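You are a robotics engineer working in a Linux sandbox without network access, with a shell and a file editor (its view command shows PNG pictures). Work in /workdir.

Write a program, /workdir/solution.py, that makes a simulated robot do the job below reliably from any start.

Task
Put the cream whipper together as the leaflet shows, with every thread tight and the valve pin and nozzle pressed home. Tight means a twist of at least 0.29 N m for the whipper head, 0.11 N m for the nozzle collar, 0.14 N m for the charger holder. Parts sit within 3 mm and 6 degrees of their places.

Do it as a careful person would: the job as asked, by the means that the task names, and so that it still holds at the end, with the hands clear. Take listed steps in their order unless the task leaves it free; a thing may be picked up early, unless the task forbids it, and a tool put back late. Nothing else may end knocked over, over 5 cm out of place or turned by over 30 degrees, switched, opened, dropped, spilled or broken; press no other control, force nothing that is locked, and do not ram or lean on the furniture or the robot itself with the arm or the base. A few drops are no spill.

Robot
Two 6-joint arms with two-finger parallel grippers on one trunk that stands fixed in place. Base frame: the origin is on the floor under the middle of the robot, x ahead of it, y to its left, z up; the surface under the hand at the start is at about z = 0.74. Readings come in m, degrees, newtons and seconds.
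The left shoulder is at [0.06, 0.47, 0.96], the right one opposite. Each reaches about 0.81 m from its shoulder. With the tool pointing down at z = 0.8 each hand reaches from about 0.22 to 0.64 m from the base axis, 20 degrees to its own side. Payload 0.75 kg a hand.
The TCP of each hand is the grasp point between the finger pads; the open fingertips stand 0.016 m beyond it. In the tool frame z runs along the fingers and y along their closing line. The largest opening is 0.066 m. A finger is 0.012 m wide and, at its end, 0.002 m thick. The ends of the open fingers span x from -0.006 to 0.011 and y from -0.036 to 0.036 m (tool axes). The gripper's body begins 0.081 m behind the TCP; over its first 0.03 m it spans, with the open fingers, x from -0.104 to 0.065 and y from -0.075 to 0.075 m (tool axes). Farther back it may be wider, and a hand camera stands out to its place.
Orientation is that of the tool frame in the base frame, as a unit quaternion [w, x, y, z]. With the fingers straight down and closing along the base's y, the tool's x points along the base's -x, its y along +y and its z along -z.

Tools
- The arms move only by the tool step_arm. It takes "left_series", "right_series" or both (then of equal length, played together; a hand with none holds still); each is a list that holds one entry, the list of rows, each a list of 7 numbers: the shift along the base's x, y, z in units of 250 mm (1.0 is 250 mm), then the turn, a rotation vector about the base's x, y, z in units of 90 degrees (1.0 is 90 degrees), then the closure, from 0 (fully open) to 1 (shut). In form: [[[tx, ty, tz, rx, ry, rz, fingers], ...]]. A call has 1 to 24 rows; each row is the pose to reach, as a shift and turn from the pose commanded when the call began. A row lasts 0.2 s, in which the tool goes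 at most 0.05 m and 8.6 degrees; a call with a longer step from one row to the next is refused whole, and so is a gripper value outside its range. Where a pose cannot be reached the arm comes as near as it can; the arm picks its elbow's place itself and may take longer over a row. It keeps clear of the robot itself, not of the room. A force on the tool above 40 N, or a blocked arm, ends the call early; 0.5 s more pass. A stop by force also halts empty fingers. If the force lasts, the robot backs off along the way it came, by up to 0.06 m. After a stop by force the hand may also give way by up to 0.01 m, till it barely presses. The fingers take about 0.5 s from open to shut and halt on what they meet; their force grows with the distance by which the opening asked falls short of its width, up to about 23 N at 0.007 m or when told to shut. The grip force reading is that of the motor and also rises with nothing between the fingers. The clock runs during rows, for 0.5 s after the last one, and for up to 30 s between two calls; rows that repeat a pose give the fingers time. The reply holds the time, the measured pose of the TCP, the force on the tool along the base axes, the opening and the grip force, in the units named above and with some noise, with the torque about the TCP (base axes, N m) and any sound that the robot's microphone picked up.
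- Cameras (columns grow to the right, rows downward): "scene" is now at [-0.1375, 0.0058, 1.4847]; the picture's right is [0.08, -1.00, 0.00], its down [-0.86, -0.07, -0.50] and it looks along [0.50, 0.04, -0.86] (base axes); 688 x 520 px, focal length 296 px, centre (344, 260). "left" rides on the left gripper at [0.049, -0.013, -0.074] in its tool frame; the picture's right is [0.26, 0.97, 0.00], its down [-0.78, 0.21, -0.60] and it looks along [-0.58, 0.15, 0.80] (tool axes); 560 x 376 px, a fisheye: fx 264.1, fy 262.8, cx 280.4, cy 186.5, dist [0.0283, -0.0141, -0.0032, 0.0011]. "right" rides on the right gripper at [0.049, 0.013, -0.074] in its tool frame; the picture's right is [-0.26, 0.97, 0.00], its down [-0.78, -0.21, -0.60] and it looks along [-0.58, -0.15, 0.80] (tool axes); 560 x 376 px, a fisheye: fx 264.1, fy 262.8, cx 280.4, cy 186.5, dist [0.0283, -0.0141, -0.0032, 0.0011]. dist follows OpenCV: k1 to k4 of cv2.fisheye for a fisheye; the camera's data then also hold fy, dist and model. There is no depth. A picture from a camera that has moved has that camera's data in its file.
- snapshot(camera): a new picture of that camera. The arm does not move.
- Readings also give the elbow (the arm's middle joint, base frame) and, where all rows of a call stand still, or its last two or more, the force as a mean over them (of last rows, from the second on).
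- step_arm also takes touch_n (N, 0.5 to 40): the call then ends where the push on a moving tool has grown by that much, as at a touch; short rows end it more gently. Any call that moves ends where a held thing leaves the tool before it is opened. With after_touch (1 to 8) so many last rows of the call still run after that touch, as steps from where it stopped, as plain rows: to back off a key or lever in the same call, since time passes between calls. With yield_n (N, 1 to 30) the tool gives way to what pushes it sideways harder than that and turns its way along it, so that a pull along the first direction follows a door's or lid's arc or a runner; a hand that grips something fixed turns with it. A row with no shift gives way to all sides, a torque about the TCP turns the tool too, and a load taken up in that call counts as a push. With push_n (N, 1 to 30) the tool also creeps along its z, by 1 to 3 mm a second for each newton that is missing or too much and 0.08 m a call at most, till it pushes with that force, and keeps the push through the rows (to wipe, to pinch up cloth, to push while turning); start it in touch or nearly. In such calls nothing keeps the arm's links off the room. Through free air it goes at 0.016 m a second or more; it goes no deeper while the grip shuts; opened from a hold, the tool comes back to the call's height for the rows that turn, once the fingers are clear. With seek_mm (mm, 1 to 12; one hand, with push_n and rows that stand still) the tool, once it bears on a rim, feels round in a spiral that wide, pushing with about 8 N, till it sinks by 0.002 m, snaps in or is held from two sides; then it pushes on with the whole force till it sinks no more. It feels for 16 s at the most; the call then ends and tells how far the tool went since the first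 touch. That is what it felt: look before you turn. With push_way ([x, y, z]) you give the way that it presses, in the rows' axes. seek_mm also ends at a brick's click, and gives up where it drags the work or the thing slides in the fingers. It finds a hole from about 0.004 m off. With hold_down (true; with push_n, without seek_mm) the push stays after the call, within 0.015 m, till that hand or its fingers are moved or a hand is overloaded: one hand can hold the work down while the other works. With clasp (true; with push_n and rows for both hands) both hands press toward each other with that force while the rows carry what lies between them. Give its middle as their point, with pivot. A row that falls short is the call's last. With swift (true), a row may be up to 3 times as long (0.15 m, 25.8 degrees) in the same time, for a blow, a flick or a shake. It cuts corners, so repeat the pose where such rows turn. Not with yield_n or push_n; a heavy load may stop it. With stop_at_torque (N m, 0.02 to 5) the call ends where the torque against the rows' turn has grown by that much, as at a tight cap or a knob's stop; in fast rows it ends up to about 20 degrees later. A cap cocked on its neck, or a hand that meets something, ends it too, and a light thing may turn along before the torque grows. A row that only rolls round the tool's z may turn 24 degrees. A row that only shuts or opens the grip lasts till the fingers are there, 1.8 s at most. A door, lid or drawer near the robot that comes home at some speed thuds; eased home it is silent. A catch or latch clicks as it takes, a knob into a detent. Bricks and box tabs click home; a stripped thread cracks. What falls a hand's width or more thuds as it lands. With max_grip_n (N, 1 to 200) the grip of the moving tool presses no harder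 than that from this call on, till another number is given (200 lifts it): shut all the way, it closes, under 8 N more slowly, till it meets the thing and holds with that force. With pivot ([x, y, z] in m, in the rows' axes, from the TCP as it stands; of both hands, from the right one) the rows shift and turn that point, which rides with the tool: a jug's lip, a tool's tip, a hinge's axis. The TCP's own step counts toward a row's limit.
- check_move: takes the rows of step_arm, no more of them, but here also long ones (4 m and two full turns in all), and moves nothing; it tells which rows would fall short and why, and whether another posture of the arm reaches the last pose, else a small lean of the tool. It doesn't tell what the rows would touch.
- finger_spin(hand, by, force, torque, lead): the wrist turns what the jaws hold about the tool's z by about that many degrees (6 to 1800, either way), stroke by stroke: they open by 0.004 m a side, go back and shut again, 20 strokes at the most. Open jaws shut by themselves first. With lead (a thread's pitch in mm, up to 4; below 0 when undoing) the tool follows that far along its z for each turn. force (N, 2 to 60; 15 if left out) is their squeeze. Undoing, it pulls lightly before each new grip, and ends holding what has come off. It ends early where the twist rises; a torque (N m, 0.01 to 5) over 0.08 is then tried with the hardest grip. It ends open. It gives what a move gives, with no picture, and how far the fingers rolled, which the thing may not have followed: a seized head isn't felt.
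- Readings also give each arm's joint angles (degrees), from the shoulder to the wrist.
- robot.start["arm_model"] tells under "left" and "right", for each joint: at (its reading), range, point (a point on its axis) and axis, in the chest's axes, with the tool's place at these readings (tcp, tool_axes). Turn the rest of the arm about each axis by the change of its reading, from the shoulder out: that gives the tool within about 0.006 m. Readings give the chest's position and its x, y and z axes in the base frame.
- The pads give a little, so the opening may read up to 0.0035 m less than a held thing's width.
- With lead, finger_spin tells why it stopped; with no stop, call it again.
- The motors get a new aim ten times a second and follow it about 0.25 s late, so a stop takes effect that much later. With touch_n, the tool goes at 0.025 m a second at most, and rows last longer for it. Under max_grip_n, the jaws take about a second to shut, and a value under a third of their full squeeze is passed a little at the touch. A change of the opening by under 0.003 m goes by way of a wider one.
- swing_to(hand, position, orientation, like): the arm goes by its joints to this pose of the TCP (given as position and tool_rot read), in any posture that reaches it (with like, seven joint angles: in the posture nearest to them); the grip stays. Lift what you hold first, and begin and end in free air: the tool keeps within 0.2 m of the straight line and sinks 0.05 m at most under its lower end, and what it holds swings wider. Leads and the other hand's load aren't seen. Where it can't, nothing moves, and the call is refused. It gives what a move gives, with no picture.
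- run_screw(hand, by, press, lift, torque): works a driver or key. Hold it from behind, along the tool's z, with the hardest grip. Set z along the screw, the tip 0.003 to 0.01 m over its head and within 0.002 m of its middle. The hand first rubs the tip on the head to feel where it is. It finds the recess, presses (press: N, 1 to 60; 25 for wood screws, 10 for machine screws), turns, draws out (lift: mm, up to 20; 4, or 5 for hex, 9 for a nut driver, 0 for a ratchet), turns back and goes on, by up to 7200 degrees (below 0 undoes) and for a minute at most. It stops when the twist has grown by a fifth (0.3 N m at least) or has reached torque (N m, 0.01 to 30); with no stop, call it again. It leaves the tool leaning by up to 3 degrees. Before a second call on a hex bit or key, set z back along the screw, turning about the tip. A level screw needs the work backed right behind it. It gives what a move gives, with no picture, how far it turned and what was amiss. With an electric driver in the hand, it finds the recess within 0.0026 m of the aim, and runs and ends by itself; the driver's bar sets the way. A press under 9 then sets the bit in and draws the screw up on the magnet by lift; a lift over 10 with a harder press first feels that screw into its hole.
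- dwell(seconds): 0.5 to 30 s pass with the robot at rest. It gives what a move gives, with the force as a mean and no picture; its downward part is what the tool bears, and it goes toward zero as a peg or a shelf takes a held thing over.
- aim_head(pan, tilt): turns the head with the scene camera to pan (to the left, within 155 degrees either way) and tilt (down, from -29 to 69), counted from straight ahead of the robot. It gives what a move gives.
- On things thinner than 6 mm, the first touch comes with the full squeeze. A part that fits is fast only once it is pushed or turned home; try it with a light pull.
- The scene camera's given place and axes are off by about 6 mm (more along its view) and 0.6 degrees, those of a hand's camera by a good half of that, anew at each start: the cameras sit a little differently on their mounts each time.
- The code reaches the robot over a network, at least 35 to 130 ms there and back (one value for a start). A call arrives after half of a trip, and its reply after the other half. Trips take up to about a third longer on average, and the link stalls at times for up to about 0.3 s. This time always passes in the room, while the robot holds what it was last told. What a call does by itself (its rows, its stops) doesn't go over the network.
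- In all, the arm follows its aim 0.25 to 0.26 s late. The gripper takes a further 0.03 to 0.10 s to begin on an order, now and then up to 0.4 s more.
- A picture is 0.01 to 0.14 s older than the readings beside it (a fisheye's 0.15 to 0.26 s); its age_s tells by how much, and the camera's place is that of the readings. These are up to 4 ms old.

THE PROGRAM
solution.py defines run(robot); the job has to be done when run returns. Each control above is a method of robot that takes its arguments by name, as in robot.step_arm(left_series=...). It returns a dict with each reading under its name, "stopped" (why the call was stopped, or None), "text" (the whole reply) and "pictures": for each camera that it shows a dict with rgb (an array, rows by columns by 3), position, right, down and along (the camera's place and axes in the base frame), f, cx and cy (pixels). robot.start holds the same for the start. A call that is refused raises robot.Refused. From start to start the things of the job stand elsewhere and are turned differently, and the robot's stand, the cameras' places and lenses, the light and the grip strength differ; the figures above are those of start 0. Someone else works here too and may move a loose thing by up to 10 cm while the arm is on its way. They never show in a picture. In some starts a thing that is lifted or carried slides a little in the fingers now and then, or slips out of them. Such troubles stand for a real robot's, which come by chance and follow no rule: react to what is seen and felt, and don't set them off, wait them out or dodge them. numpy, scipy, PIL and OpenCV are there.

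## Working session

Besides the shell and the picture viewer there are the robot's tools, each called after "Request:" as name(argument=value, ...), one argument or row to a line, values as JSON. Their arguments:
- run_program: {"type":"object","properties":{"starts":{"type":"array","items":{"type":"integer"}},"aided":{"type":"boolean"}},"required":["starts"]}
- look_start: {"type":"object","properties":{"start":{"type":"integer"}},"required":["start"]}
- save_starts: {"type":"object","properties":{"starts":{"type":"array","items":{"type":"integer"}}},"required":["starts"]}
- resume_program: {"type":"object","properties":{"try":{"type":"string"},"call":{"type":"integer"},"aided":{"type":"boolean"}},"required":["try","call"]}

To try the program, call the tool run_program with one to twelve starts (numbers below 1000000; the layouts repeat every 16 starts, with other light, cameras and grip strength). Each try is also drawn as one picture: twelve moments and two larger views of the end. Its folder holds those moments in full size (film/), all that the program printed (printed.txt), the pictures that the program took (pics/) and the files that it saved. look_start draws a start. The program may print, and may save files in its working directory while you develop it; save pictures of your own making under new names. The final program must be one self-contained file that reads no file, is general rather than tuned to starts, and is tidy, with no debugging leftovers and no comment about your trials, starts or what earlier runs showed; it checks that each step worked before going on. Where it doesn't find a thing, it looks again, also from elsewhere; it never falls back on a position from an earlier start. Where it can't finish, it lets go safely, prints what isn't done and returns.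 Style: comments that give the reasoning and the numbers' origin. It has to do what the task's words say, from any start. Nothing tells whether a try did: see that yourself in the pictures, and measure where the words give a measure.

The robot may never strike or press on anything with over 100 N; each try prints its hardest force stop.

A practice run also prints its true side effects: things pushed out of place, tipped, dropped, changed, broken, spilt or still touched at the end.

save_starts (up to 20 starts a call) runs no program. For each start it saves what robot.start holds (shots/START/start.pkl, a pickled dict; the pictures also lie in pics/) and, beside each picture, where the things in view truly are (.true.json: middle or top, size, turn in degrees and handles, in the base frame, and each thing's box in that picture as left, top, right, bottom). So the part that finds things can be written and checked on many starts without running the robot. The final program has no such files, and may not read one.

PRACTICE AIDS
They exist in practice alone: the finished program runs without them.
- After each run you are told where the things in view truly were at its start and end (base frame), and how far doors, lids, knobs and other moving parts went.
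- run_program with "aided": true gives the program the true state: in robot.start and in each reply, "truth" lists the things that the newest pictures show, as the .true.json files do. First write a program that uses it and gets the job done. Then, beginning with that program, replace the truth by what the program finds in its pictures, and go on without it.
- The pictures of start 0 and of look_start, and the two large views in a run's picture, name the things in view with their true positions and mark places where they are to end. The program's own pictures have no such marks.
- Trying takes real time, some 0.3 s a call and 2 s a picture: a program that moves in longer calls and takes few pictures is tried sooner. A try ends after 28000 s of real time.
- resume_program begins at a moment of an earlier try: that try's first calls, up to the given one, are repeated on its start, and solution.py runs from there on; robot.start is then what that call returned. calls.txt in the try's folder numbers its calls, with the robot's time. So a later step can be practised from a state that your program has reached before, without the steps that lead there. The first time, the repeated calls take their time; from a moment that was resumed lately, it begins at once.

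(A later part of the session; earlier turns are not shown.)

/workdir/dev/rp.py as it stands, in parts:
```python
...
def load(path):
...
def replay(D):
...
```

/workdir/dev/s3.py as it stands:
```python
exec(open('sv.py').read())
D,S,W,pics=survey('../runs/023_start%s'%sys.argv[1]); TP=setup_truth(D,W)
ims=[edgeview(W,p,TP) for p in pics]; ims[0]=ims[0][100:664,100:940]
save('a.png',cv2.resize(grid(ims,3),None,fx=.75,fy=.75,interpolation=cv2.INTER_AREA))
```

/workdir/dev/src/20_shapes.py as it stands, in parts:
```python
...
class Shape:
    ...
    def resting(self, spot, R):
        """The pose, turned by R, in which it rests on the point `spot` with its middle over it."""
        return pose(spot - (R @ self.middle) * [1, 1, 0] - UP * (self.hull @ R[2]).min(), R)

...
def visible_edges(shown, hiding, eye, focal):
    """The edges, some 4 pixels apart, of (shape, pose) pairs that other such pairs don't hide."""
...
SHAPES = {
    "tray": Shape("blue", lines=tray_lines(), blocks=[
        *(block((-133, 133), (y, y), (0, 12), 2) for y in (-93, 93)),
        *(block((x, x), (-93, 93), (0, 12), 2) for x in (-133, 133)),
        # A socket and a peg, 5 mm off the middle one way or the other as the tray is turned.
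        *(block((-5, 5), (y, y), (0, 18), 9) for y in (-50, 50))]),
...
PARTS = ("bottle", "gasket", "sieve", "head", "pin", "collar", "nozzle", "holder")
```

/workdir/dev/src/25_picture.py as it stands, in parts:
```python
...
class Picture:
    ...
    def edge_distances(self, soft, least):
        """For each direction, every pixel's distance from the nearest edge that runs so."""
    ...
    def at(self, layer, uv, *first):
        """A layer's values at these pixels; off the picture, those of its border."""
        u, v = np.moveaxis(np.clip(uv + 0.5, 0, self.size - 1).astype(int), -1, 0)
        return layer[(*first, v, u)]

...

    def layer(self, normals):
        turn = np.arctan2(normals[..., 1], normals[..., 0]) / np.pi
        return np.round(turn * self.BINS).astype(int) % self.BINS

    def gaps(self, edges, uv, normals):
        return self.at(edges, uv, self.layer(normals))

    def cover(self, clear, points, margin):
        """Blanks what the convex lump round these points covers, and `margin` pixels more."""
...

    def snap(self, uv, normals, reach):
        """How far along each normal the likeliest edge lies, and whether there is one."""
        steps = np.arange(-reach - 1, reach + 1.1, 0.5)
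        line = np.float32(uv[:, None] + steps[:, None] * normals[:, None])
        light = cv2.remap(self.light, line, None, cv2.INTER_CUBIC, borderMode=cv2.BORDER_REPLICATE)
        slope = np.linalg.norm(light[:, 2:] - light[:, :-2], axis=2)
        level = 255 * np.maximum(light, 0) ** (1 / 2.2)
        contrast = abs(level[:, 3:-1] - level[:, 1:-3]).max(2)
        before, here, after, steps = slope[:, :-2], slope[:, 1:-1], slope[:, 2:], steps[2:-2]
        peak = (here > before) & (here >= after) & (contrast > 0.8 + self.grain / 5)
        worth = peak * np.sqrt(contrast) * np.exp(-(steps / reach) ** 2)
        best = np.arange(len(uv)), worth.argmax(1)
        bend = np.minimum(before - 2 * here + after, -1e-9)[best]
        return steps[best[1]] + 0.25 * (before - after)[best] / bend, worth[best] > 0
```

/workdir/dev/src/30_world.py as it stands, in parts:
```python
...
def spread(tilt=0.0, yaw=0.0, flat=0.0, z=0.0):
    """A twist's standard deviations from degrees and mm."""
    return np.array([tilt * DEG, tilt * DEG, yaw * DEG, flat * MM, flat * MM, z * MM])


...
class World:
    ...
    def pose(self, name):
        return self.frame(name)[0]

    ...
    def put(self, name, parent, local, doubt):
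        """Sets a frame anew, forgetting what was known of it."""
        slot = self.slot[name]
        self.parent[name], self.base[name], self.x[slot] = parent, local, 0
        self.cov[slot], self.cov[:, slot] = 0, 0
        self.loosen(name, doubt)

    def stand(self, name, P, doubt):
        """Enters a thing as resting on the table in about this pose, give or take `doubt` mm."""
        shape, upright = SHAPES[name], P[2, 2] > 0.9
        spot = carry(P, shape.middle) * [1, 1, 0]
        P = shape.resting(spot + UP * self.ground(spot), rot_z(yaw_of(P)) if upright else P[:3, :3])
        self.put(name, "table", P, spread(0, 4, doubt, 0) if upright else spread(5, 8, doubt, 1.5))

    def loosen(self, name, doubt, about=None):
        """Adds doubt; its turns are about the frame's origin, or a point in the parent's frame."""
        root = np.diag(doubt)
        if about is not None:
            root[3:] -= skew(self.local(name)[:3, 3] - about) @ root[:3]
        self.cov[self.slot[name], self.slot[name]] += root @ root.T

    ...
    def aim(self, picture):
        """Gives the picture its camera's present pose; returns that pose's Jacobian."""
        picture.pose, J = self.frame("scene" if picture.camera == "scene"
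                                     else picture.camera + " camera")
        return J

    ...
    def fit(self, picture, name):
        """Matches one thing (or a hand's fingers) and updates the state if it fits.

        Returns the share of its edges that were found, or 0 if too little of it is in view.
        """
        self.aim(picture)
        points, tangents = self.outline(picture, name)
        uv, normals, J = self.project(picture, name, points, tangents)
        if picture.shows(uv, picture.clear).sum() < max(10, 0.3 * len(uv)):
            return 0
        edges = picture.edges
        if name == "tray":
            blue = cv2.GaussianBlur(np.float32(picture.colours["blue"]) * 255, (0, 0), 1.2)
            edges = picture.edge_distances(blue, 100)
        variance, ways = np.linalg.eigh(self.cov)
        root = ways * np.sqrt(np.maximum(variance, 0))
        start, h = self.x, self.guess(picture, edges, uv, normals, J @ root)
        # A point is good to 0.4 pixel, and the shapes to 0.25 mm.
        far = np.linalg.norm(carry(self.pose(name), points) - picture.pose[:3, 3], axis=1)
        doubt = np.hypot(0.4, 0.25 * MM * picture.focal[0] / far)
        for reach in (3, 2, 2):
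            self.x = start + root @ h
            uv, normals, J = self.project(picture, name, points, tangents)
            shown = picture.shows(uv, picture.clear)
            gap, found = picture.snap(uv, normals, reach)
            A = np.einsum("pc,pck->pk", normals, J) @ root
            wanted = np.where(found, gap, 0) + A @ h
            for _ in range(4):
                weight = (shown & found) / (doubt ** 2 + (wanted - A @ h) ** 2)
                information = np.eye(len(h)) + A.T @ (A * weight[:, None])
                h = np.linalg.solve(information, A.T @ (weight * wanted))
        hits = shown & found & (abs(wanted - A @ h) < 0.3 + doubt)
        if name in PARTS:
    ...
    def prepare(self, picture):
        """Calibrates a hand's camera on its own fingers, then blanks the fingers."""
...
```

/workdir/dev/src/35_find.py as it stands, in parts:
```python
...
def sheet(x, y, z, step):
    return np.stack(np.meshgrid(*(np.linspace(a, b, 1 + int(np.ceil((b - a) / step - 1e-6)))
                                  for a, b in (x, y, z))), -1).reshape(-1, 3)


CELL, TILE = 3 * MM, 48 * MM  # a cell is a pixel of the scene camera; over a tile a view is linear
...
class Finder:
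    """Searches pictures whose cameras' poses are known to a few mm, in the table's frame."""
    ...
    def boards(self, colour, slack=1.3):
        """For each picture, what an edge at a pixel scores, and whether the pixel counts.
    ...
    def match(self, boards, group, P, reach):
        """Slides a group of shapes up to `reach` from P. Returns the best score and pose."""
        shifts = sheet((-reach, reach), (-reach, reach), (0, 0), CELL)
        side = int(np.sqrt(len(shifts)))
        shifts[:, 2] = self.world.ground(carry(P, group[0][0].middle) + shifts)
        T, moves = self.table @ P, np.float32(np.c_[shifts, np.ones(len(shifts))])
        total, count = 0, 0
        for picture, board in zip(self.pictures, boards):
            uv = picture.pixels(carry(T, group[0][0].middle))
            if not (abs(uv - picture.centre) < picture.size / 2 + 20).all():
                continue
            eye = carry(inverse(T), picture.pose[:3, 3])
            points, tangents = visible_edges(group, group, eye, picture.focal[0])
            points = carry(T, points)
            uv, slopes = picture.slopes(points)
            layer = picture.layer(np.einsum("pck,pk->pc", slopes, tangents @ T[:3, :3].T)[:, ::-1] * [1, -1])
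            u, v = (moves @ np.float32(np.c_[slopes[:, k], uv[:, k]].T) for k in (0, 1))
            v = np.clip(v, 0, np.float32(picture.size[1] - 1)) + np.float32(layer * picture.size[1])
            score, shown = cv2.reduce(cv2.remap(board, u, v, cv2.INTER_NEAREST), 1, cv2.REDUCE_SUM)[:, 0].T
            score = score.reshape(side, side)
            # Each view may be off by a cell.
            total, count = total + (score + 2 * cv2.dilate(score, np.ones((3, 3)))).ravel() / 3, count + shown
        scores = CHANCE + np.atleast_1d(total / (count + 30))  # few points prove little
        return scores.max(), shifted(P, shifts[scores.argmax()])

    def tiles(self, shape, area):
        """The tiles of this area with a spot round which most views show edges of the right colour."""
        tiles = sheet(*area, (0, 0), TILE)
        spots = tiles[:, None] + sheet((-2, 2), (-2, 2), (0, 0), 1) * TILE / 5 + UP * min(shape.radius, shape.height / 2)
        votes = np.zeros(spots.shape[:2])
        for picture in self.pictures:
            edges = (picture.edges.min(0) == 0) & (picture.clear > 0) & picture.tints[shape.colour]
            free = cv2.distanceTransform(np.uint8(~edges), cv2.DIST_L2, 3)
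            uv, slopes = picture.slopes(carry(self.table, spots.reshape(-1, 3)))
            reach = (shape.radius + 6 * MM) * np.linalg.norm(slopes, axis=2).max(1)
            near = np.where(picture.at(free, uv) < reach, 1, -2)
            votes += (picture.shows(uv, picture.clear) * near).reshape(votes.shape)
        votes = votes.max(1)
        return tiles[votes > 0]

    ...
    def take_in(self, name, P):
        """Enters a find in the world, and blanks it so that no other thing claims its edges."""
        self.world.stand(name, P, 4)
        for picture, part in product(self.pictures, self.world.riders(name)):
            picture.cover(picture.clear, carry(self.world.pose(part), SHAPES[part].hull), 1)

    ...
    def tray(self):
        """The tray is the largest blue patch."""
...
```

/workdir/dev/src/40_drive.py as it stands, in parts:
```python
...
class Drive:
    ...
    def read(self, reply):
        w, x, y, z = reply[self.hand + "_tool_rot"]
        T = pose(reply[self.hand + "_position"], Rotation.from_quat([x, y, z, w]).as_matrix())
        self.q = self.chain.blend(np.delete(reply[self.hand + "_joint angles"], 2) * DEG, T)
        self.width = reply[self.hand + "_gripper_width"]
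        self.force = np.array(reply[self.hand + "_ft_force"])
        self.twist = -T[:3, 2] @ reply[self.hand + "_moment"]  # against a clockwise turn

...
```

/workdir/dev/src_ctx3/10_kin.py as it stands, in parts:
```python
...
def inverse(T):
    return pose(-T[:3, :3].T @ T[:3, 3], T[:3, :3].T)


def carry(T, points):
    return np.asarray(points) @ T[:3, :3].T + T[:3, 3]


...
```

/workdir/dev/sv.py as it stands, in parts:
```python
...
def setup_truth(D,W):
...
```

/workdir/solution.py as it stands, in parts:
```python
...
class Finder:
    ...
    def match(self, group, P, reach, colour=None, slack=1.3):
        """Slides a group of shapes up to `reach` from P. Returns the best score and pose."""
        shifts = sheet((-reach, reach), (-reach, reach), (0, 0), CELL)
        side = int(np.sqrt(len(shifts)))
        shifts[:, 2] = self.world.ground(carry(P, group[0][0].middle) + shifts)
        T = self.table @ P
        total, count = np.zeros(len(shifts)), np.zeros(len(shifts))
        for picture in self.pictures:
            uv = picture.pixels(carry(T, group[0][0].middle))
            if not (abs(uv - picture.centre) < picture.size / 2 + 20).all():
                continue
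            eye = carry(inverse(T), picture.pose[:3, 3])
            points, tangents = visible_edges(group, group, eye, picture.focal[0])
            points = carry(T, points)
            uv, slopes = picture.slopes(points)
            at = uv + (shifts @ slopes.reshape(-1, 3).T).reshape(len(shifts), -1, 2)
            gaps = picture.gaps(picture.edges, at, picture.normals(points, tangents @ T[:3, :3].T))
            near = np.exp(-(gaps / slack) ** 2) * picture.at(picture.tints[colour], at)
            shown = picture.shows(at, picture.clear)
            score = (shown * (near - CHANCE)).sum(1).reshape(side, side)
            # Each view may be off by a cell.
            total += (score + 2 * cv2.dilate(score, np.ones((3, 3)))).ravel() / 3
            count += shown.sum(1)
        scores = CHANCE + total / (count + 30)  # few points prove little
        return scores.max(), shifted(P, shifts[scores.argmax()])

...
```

View /workdir/pics/a.png

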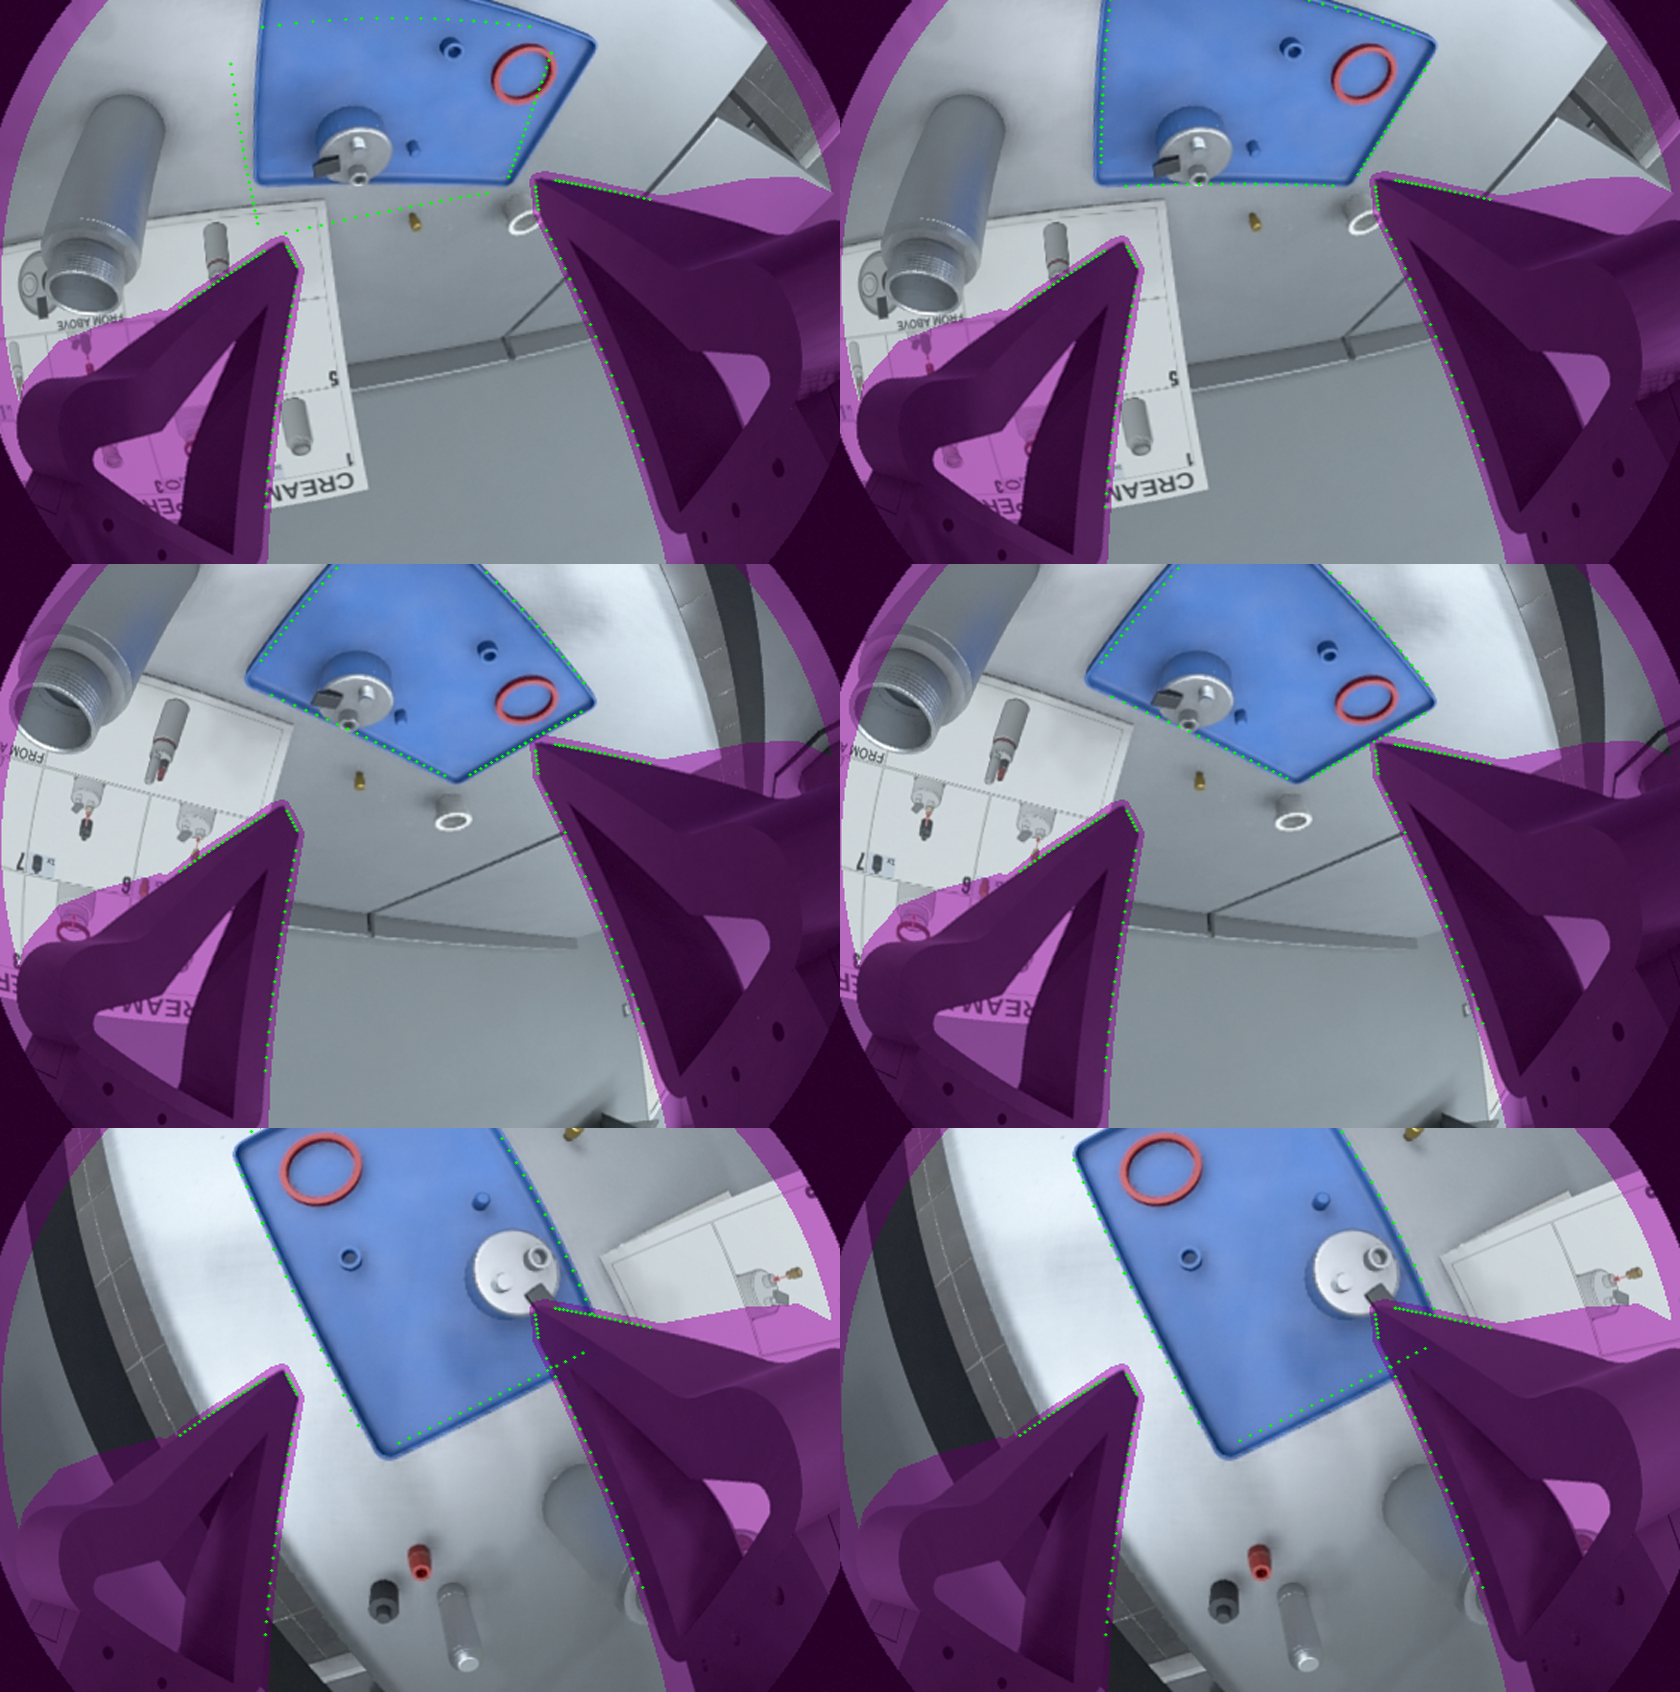

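```bash
cd /workdir/dev; export OMP_NUM_THREADS=1 OPENBLAS_NUM_THREADS=1; python3 - <<'E'
p='src/30_world.py'; s=open(p).read()
s=s.replace('''        edges = picture.edges
        if name == "tray":
            blue = cv2.GaussianBlur(np.float32(picture.colours["blue"]) * 255, (0, 0), 1.2)
            edges = picture.edge_distances(blue, 100)
''','''        edges, passes = picture.edges, [(picture.light, reach) for reach in (3, 2, 2)]
        if name == "tray":
            # The rim has several edges side by side; only the outer one bounds the blue.
            blue = cv2.GaussianBlur(np.float32(picture.colours["blue"]), (0, 0), 1.2)
            edges, passes[:1] = picture.edge_distances(255 * blue, 100), [(blue, 12), (blue, 4)]
''')
s=s.replace("        for reach in (3, 2, 2):\n            self.x = start","        for layer, reach in passes:\n            self.x = start")
s=s.replace("picture.snap(uv, normals, reach)","picture.snap(layer, uv, normals, reach)")
open(p,'w').write(s)
p='src/25_picture.py'; s=open(p).read()
s=s.replace("def snap(self, uv, normals, reach):","def snap(self, layer, uv, normals, reach):")
s=s.replace('''        light = cv2.remap(self.light, line, None, cv2.INTER_CUBIC, borderMode=cv2.BORDER_REPLICATE)
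''','''        light = np.atleast_3d(cv2.remap(layer, line, None, cv2.INTER_CUBIC,
                                        borderMode=cv2.BORDER_REPLICATE))
''')
s=s.replace('''    def layer(self, normals):''','''    def direction(self, normals):''').replace("self.layer(normals)","self.direction(normals)")
open(p,'w').write(s)
p='src/35_find.py'; s=open(p).read()
s=s.replace("picture.layer(","picture.direction(")
open(p,'w').write(s)
E
cat >> sv.py <<'E'
def resurvey(path):
    D=load(path); W,G=replay(D); pics=[]; sh=[]; taken=[]
    n=D['extra']['surveys'][0]['n']
    for p in G:
        if [j for j,e in enumerate(D['log']) if e is p.e][0]>=n: break
        W.prepare(p); pics.append(p)
        if p.camera=='scene':
            F=Finder(W,[p]); W.put('tray','table',F.tray(),spread(0,2,5,0)); sh.append(W.fit(p,'tray'))
            st=D['extra']['surveys'][0]['world']; W.stand('leaflet',st['base']['leaflet'],8); W.loosen('tray',spread(0,1,3,0))
        else:
            sh.append(W.fit(p,'tray')); taken.append((p,inverse(W.pose('tray'))@p.pose))
    W.aim(pics[0])
    for p,f in taken: p.pose=W.pose('tray')@f
    return D,D['extra']['surveys'][0],W,pics,sh
E
cat > s4.py <<'E'
exec(open('sv.py').read())
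CHANCE=.2
for s in sys.argv[1:]:
    D,S,W,pics,shs=resurvey('../runs/023_start%s'%s); TP=setup_truth(D,W); F=Finder(W,pics)
    area=(S['front']+.01,S['front']+.48),(-.62,.52)
    for p in pics:
        p.cover(p.clear,carry(W.pose('leaflet'),SHAPES['leaflet'].hull),3)
        for T,h,r in SHAPES['tray'].blocks: p.cover(p.clear,carry(W.pose('tray')@T,np.array(list(product((-1,1),repeat=3)))*(h+[r,r,0])),1)
    out=[]; t0=time.time()
    for n in ('gasket','nozzle','pin','bottle','collar','head','sieve','holder'):
        sh=SHAPES[n]; B=F.boards(sh.colour); T=F.tiles(sh,area)
        R=[F.match(B,[(sh.core,pose())],sh.resting(t,np.eye(3)),TILE/2) for t in T]
        c=carry(TP[n],sh.middle)[:2]
        d=[np.linalg.norm(P[:2,3]-c) for _,P in R]
        tr=max([r[0] for r,x in zip(R,d) if x<.012],default=0); fa=max([(r[0],tuple(r[1][:2,3])) for r,x in zip(R,d) if x>=.012],default=(0,(0,0)))
        near=min(PARTS,key=lambda k:np.linalg.norm(TP[k][:2,3]-fa[1])); near=near[:2] if np.linalg.norm(TP[near][:2,3]-fa[1])<.07 else '--'
        out.append('%s %.2f/%.2f%s'%(n[:3],tr,fa[0],near)); F.take_in(n,TP[n])
    print(s,' | '.join(out),'%.1fs'%(time.time()-t0),'%.2f'%min(x for x in shs if x),flush=True)
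E
(python3 s4.py 16 17 18 19 20 22 > /tmp/a.txt & python3 s4.py 24 25 27 28 30 31 > /tmp/b.txt; wait); cat /tmp/a.txt /tmp/b.txt
```

```text
16 gas 0.64/0.10no | noz 0.55/0.25ga | pin 0.24/0.20pi | bot 0.52/0.22-- | col 0.47/0.31bo | hea 0.46/0.49bo | sie 0.61/0.33bo | hol 0.66/0.52bo 13.7s 0.89
17 gas 0.75/0.10no | noz 0.56/0.15no | pin 0.51/0.18pi | bot 0.48/0.26-- | col 0.54/0.32bo | hea 0.53/0.56bo | sie 0.62/0.44bo | hol 0.62/0.53-- 13.1s 0.86
18 gas 0.67/0.22-- | noz 0.50/0.25-- | pin 0.48/0.00-- | bot 0.52/0.37-- | col 0.51/0.25-- | hea 0.54/0.42bo | sie 0.60/0.43bo | hol 0.58/0.38-- 16.7s 0.88
19 gas 0.66/0.10ga | noz 0.55/0.25ga | pin 0.53/0.11pi | bot 0.55/0.25-- | col 0.61/0.26bo | hea 0.52/0.53bo | sie 0.70/0.41bo | hol 0.66/0.42bo 16.6s 0.79
20 gas 0.75/0.11ga | noz 0.54/0.24ga | pin 0.50/0.00-- | bot 0.48/0.26-- | col 0.46/0.26bo | hea 0.56/0.59bo | sie 0.58/0.41he | hol 0.64/0.52bo 13.2s 0.93
22 gas 0.78/0.10ga | noz 0.57/0.09ga | pin 0.45/0.15pi | bot 0.53/0.31-- | col 0.56/0.34bo | hea 0.52/0.43bo | sie 0.62/0.39bo | hol 0.63/0.34bo 13.4s 0.88
24 gas 0.67/0.09ga | noz 0.47/0.15no | pin 0.43/0.00-- | bot 0.54/0.29-- | col 0.46/0.21bo | hea 0.57/0.47bo | sie 0.52/0.36bo | hol 0.67/0.40bo 14.2s 0.86
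25 gas 0.72/0.12no | noz 0.54/0.22no | pin 0.51/0.18pi | bot 0.53/0.24-- | col 0.51/0.26-- | hea 0.50/0.57bo | sie 0.58/0.34-- | hol 0.54/0.49bo 13.6s 0.85
27 gas 0.76/0.21ga | noz 0.48/0.28ga | pin 0.24/0.17pi | bot 0.53/0.38-- | col 0.50/0.22he | hea 0.50/0.54bo | sie 0.52/0.40-- | hol 0.59/0.43-- 14.3s 0.56
28 gas 0.69/0.10ga | noz 0.00/0.11no | pin 0.43/0.00-- | bot 0.56/0.33-- | col 0.38/0.35bo | hea 0.62/0.55bo | sie 0.66/0.46-- | hol 0.46/0.44-- 15.0s 0.93
30 gas 0.69/0.09no | noz 0.56/0.14no | pin 0.40/0.00-- | bot 0.55/0.35-- | col 0.41/0.23bo | hea 0.50/0.58bo | sie 0.56/0.42bo | hol 0.62/0.54bo 16.4s 0.85
31 gas 0.76/0.12ga | noz 0.49/0.26ga | pin 0.48/0.00-- | bot 0.54/0.26-- | col 0.44/0.23bo | hea 0.54/0.49bo | sie 0.57/0.35he | hol 0.67/0.38bo 13.5s 0.82
```

```bash
cd /workdir/dev; export OMP_NUM_THREADS=1 OPENBLAS_NUM_THREADS=1; python3 - <<'E'
p='src/35_find.py'; s=open(p).read()
s=s.replace('''            total, count = total + (score + 2 * cv2.dilate(score, np.ones((3, 3)))).ravel() / 3, count + shown
''','''            total += (score + 2 * cv2.dilate(score, np.ones((3, 3)))).ravel() / 3
            count += 0.75 * shown + 0.25 * len(points)
''').replace("near = np.where(picture.at(free, uv) < reach, 1, -2)","near = np.where(picture.at(free, uv) < reach, 1, -1)")
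open(p,'w').write(s)
E
sed -i "s/('gasket','nozzle','pin','bottle','collar','head','sieve','holder')/('bottle','gasket','nozzle','pin','collar','head','sieve','holder')/" s4.py
(python3 s4.py 16 17 18 19 20 22 > /tmp/a.txt & python3 s4.py 24 25 27 28 30 31 > /tmp/b.txt; wait); cat /tmp/a.txt /tmp/b.txt
sed -i "s/D,S,W,pics=survey(/D,S,W,pics,_=resurvey(/" s3.py; python3 s3.py 28
```

```text
16 bot 0.38/0.20-- | gas 0.58/0.16bo | noz 0.51/0.22ga | pin 0.23/0.20pi | col 0.43/0.24bo | hea 0.45/0.27bo | sie 0.55/0.24bo | hol 0.58/0.31bo 17.9s 0.89
17 bot 0.42/0.22-- | gas 0.72/0.18-- | noz 0.50/0.22ga | pin 0.51/0.18pi | col 0.52/0.24bo | hea 0.50/0.28si | sie 0.59/0.27bo | hol 0.61/0.34-- 17.0s 0.86
18 bot 0.46/0.25-- | gas 0.60/0.20-- | noz 0.44/0.22-- | pin 0.47/0.00-- | col 0.51/0.22-- | hea 0.52/0.30-- | sie 0.56/0.32-- | hol 0.54/0.29-- 23.0s 0.88
19 bot 0.44/0.23-- | gas 0.63/0.12ga | noz 0.53/0.24ga | pin 0.48/0.12pi | col 0.59/0.25si | hea 0.50/0.27bo | sie 0.65/0.27bo | hol 0.57/0.31ho 24.0s 0.79
20 bot 0.39/0.23-- | gas 0.69/0.13ga | noz 0.53/0.21ga | pin 0.47/0.00-- | col 0.46/0.22bo | hea 0.50/0.28si | sie 0.52/0.26he | hol 0.53/0.31bo 18.0s 0.93
22 bot 0.39/0.25-- | gas 0.73/0.12ga | noz 0.40/0.21ga | pin 0.41/0.14pi | col 0.50/0.26bo | hea 0.49/0.27si | sie 0.59/0.26bo | hol 0.63/0.26ho 18.5s 0.88
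24 bot 0.46/0.23-- | gas 0.65/0.13no | noz 0.43/0.16no | pin 0.37/0.20bo | col 0.40/0.20bo | hea 0.52/0.29bo | sie 0.46/0.25bo | hol 0.60/0.33bo 22.0s 0.86
25 bot 0.38/0.22-- | gas 0.69/0.13no | noz 0.51/0.22no | pin 0.47/0.18pi | col 0.44/0.22-- | hea 0.48/0.29si | sie 0.56/0.26-- | hol 0.49/0.32bo 19.1s 0.85
27 bot 0.47/0.26-- | gas 0.76/0.21ga | noz 0.46/0.23ga | pin 0.24/0.17pi | col 0.45/0.24bo | hea 0.47/0.29si | sie 0.43/0.26-- | hol 0.55/0.34-- 23.0s 0.56
28 bot 0.49/0.25bo | gas 0.66/0.17bo | noz 0.40/0.16no | pin 0.45/0.00-- | col 0.34/0.25bo | hea 0.55/0.30-- | sie 0.62/0.27-- | hol 0.41/0.32-- 22.5s 0.93
30 bot 0.40/0.23-- | gas 0.67/0.11no | noz 0.50/0.23ga | pin 0.42/0.00-- | col 0.37/0.21bo | hea 0.47/0.27bo | sie 0.54/0.25bo | hol 0.58/0.30bo 18.2s 0.85
31 bot 0.45/0.21-- | gas 0.75/0.14ga | noz 0.45/0.22ga | pin 0.47/0.00-- | col 0.41/0.21bo | hea 0.52/0.30si | sie 0.52/0.24bo | hol 0.63/0.33ho 17.8s 0.82
```

View /workdir/pics/a.png

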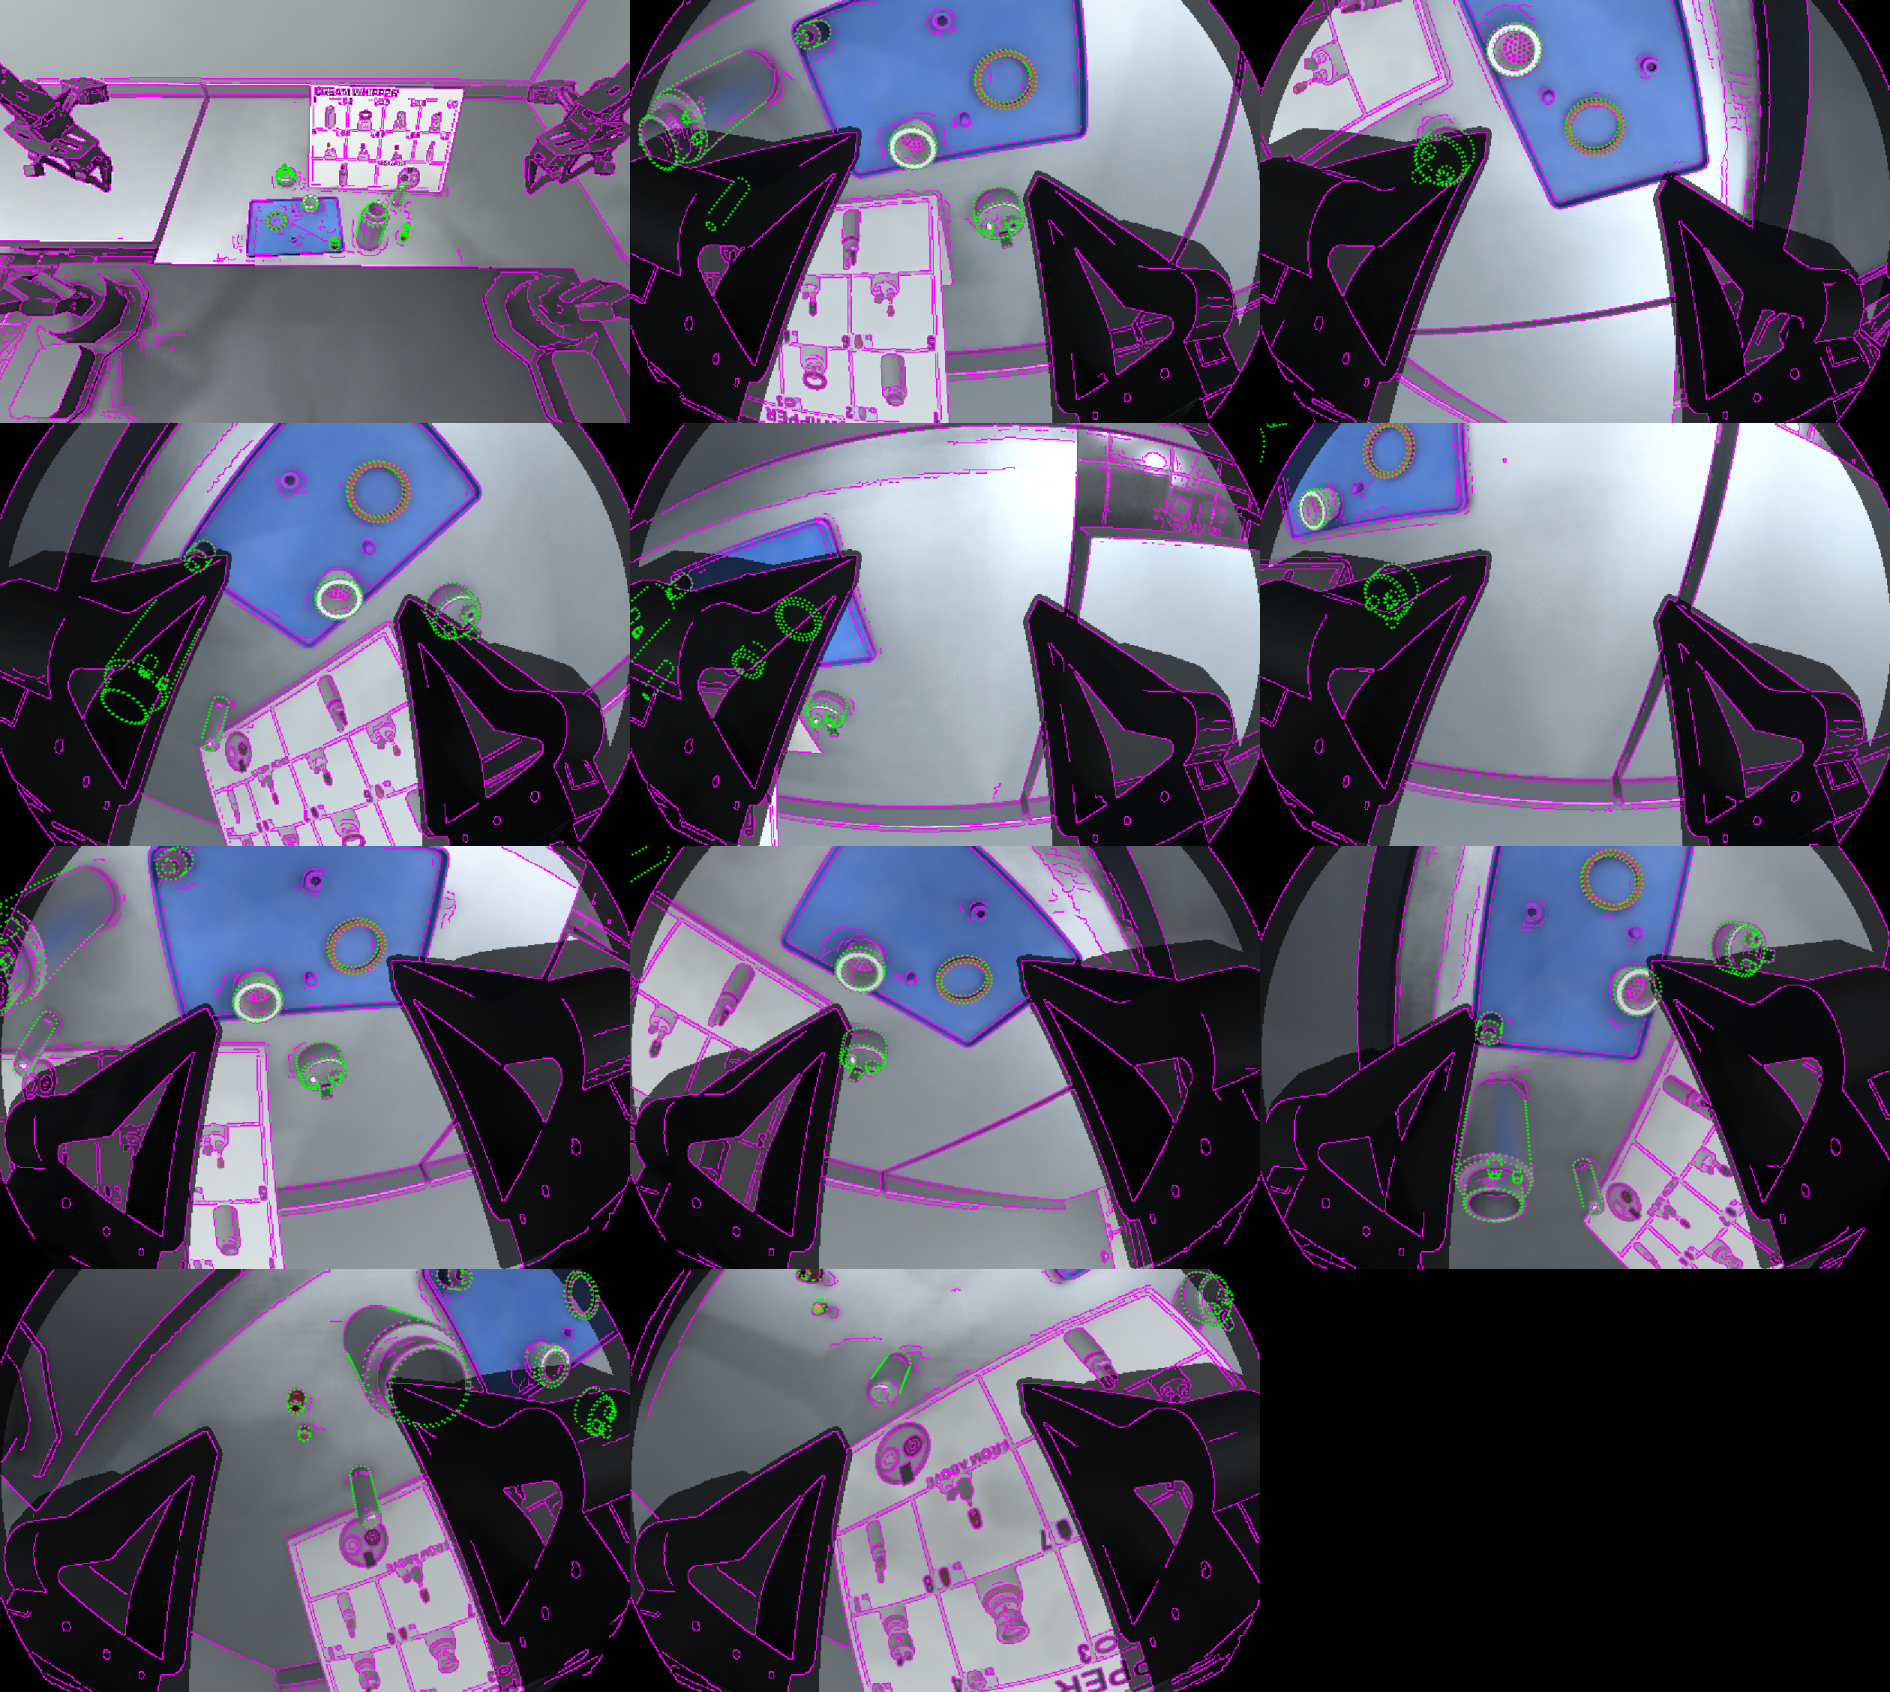

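```bash
cd /workdir/dev; export OMP_NUM_THREADS=1 OPENBLAS_NUM_THREADS=1; cat > t.py <<'E'
exec(open('sv.py').read())
sh=SHAPES['holder']; g=[(sh,pose())]
for eye in ([.1,0,.3],[.03,0,.2],[.4,0,.7]):
    p,t=visible_edges(g,g,np.array(eye),260); print(np.unique((p[:,2]*1000).round(),return_counts=True))
print(sh.circles)
for s in (16,20,28):
    D,S,W,pics,shs=resurvey('../runs/023_start%s'%s); TP=setup_truth(D,W); F=Finder(W,pics)
    area=(S['front']+.01,S['front']+.48),(-.62,.52)
    for p in pics:
        p.cover(p.clear,carry(W.pose('leaflet'),SHAPES['leaflet'].hull),3)
        for T,h,r in SHAPES['tray'].blocks: p.cover(p.clear,carry(W.pose('tray')@T,np.array(list(product((-1,1),repeat=3)))*(h+[r,r,0])),1)
    for n in ('bottle','gasket','nozzle','pin','collar','head','sieve','holder'):
        print(n,len(F.tiles(SHAPES[n],area)),end=' '); F.take_in(n,TP[n])
    print(); T=F.tiles(SHAPES['holder'],area); G=sheet(*area,(0,0),TILE)
    for x in np.unique(G[:,0])[::-1]: print(''.join('#' if (abs(T-[x,y,0]).sum(1)<1e-6).any() else '.' for y in np.unique(G[:,1])[::-1]))
E
python3 t.py
```

```text
(array([ 0.,  4.,  8., 12., 16., 21., 25., 29., 33., 37., 41., 45., 49., 53., 57., 62., 66., 70., 74., 86.]), array([ 9,  2,  2,  2,  2,  2,  2,  2,  2,  2,  2,  2,  2,  2,  2,  2,  2,  2,  2, 10]))
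(array([ 0.,  4.,  7., 11., 15., 19., 22., 26., 30., 33., 37., 41., 45., 48., 52., 56., 59., 63., 67., 71., 74., 86.]), array([11,  2,  2,  2,  2,  2,  2,  2,  2,  2,  2,  2,  2,  2,  2,  2,  2,  2,  2,  2,  2, 17]))
(array([ 0., 11., 22., 33., 45., 56., 67., 86.]), array([3, 2, 2, 2, 2, 2, 2, 8]))
[array([0.  , 0.  , 0.01, 0.  ]), array([0.  , 0.  , 0.01, 0.09])]
bottle 176 gasket 23 nozzle 6 pin 2 collar 46 head 160 sieve 138 holder 102 
#.......##..............#
#......##.........#.....#
#.....###........##.....#
#....####.....#####......
#....##..##..###.#.......
#....##...######........#
...#############........#
...#########.............
....######...............
.........................
#########################
bottle 170 gasket 12 nozzle 6 pin 2 collar 41 head 151 sieve 133 holder 109 
##.....##................
##......#................
#......##................
##.........#######.......
##...##...########......#
##..#####.#######.......#
#...#####..######........
#....##.#####.....#......
#....########.....##.....
#.........###......#.....
#########################
bottle 146 gasket 20 nozzle 4 pin 2 collar 56 head 146 sieve 133 holder 113 
.##........###...........
.##.......####...........
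.##.......###............
.##.....####.............
.##.....#.##.............
.##......##########......
.###...#..#########......
.###...#.####...##.......
.##...##.##.######.......
###...########.##........
#########################
```

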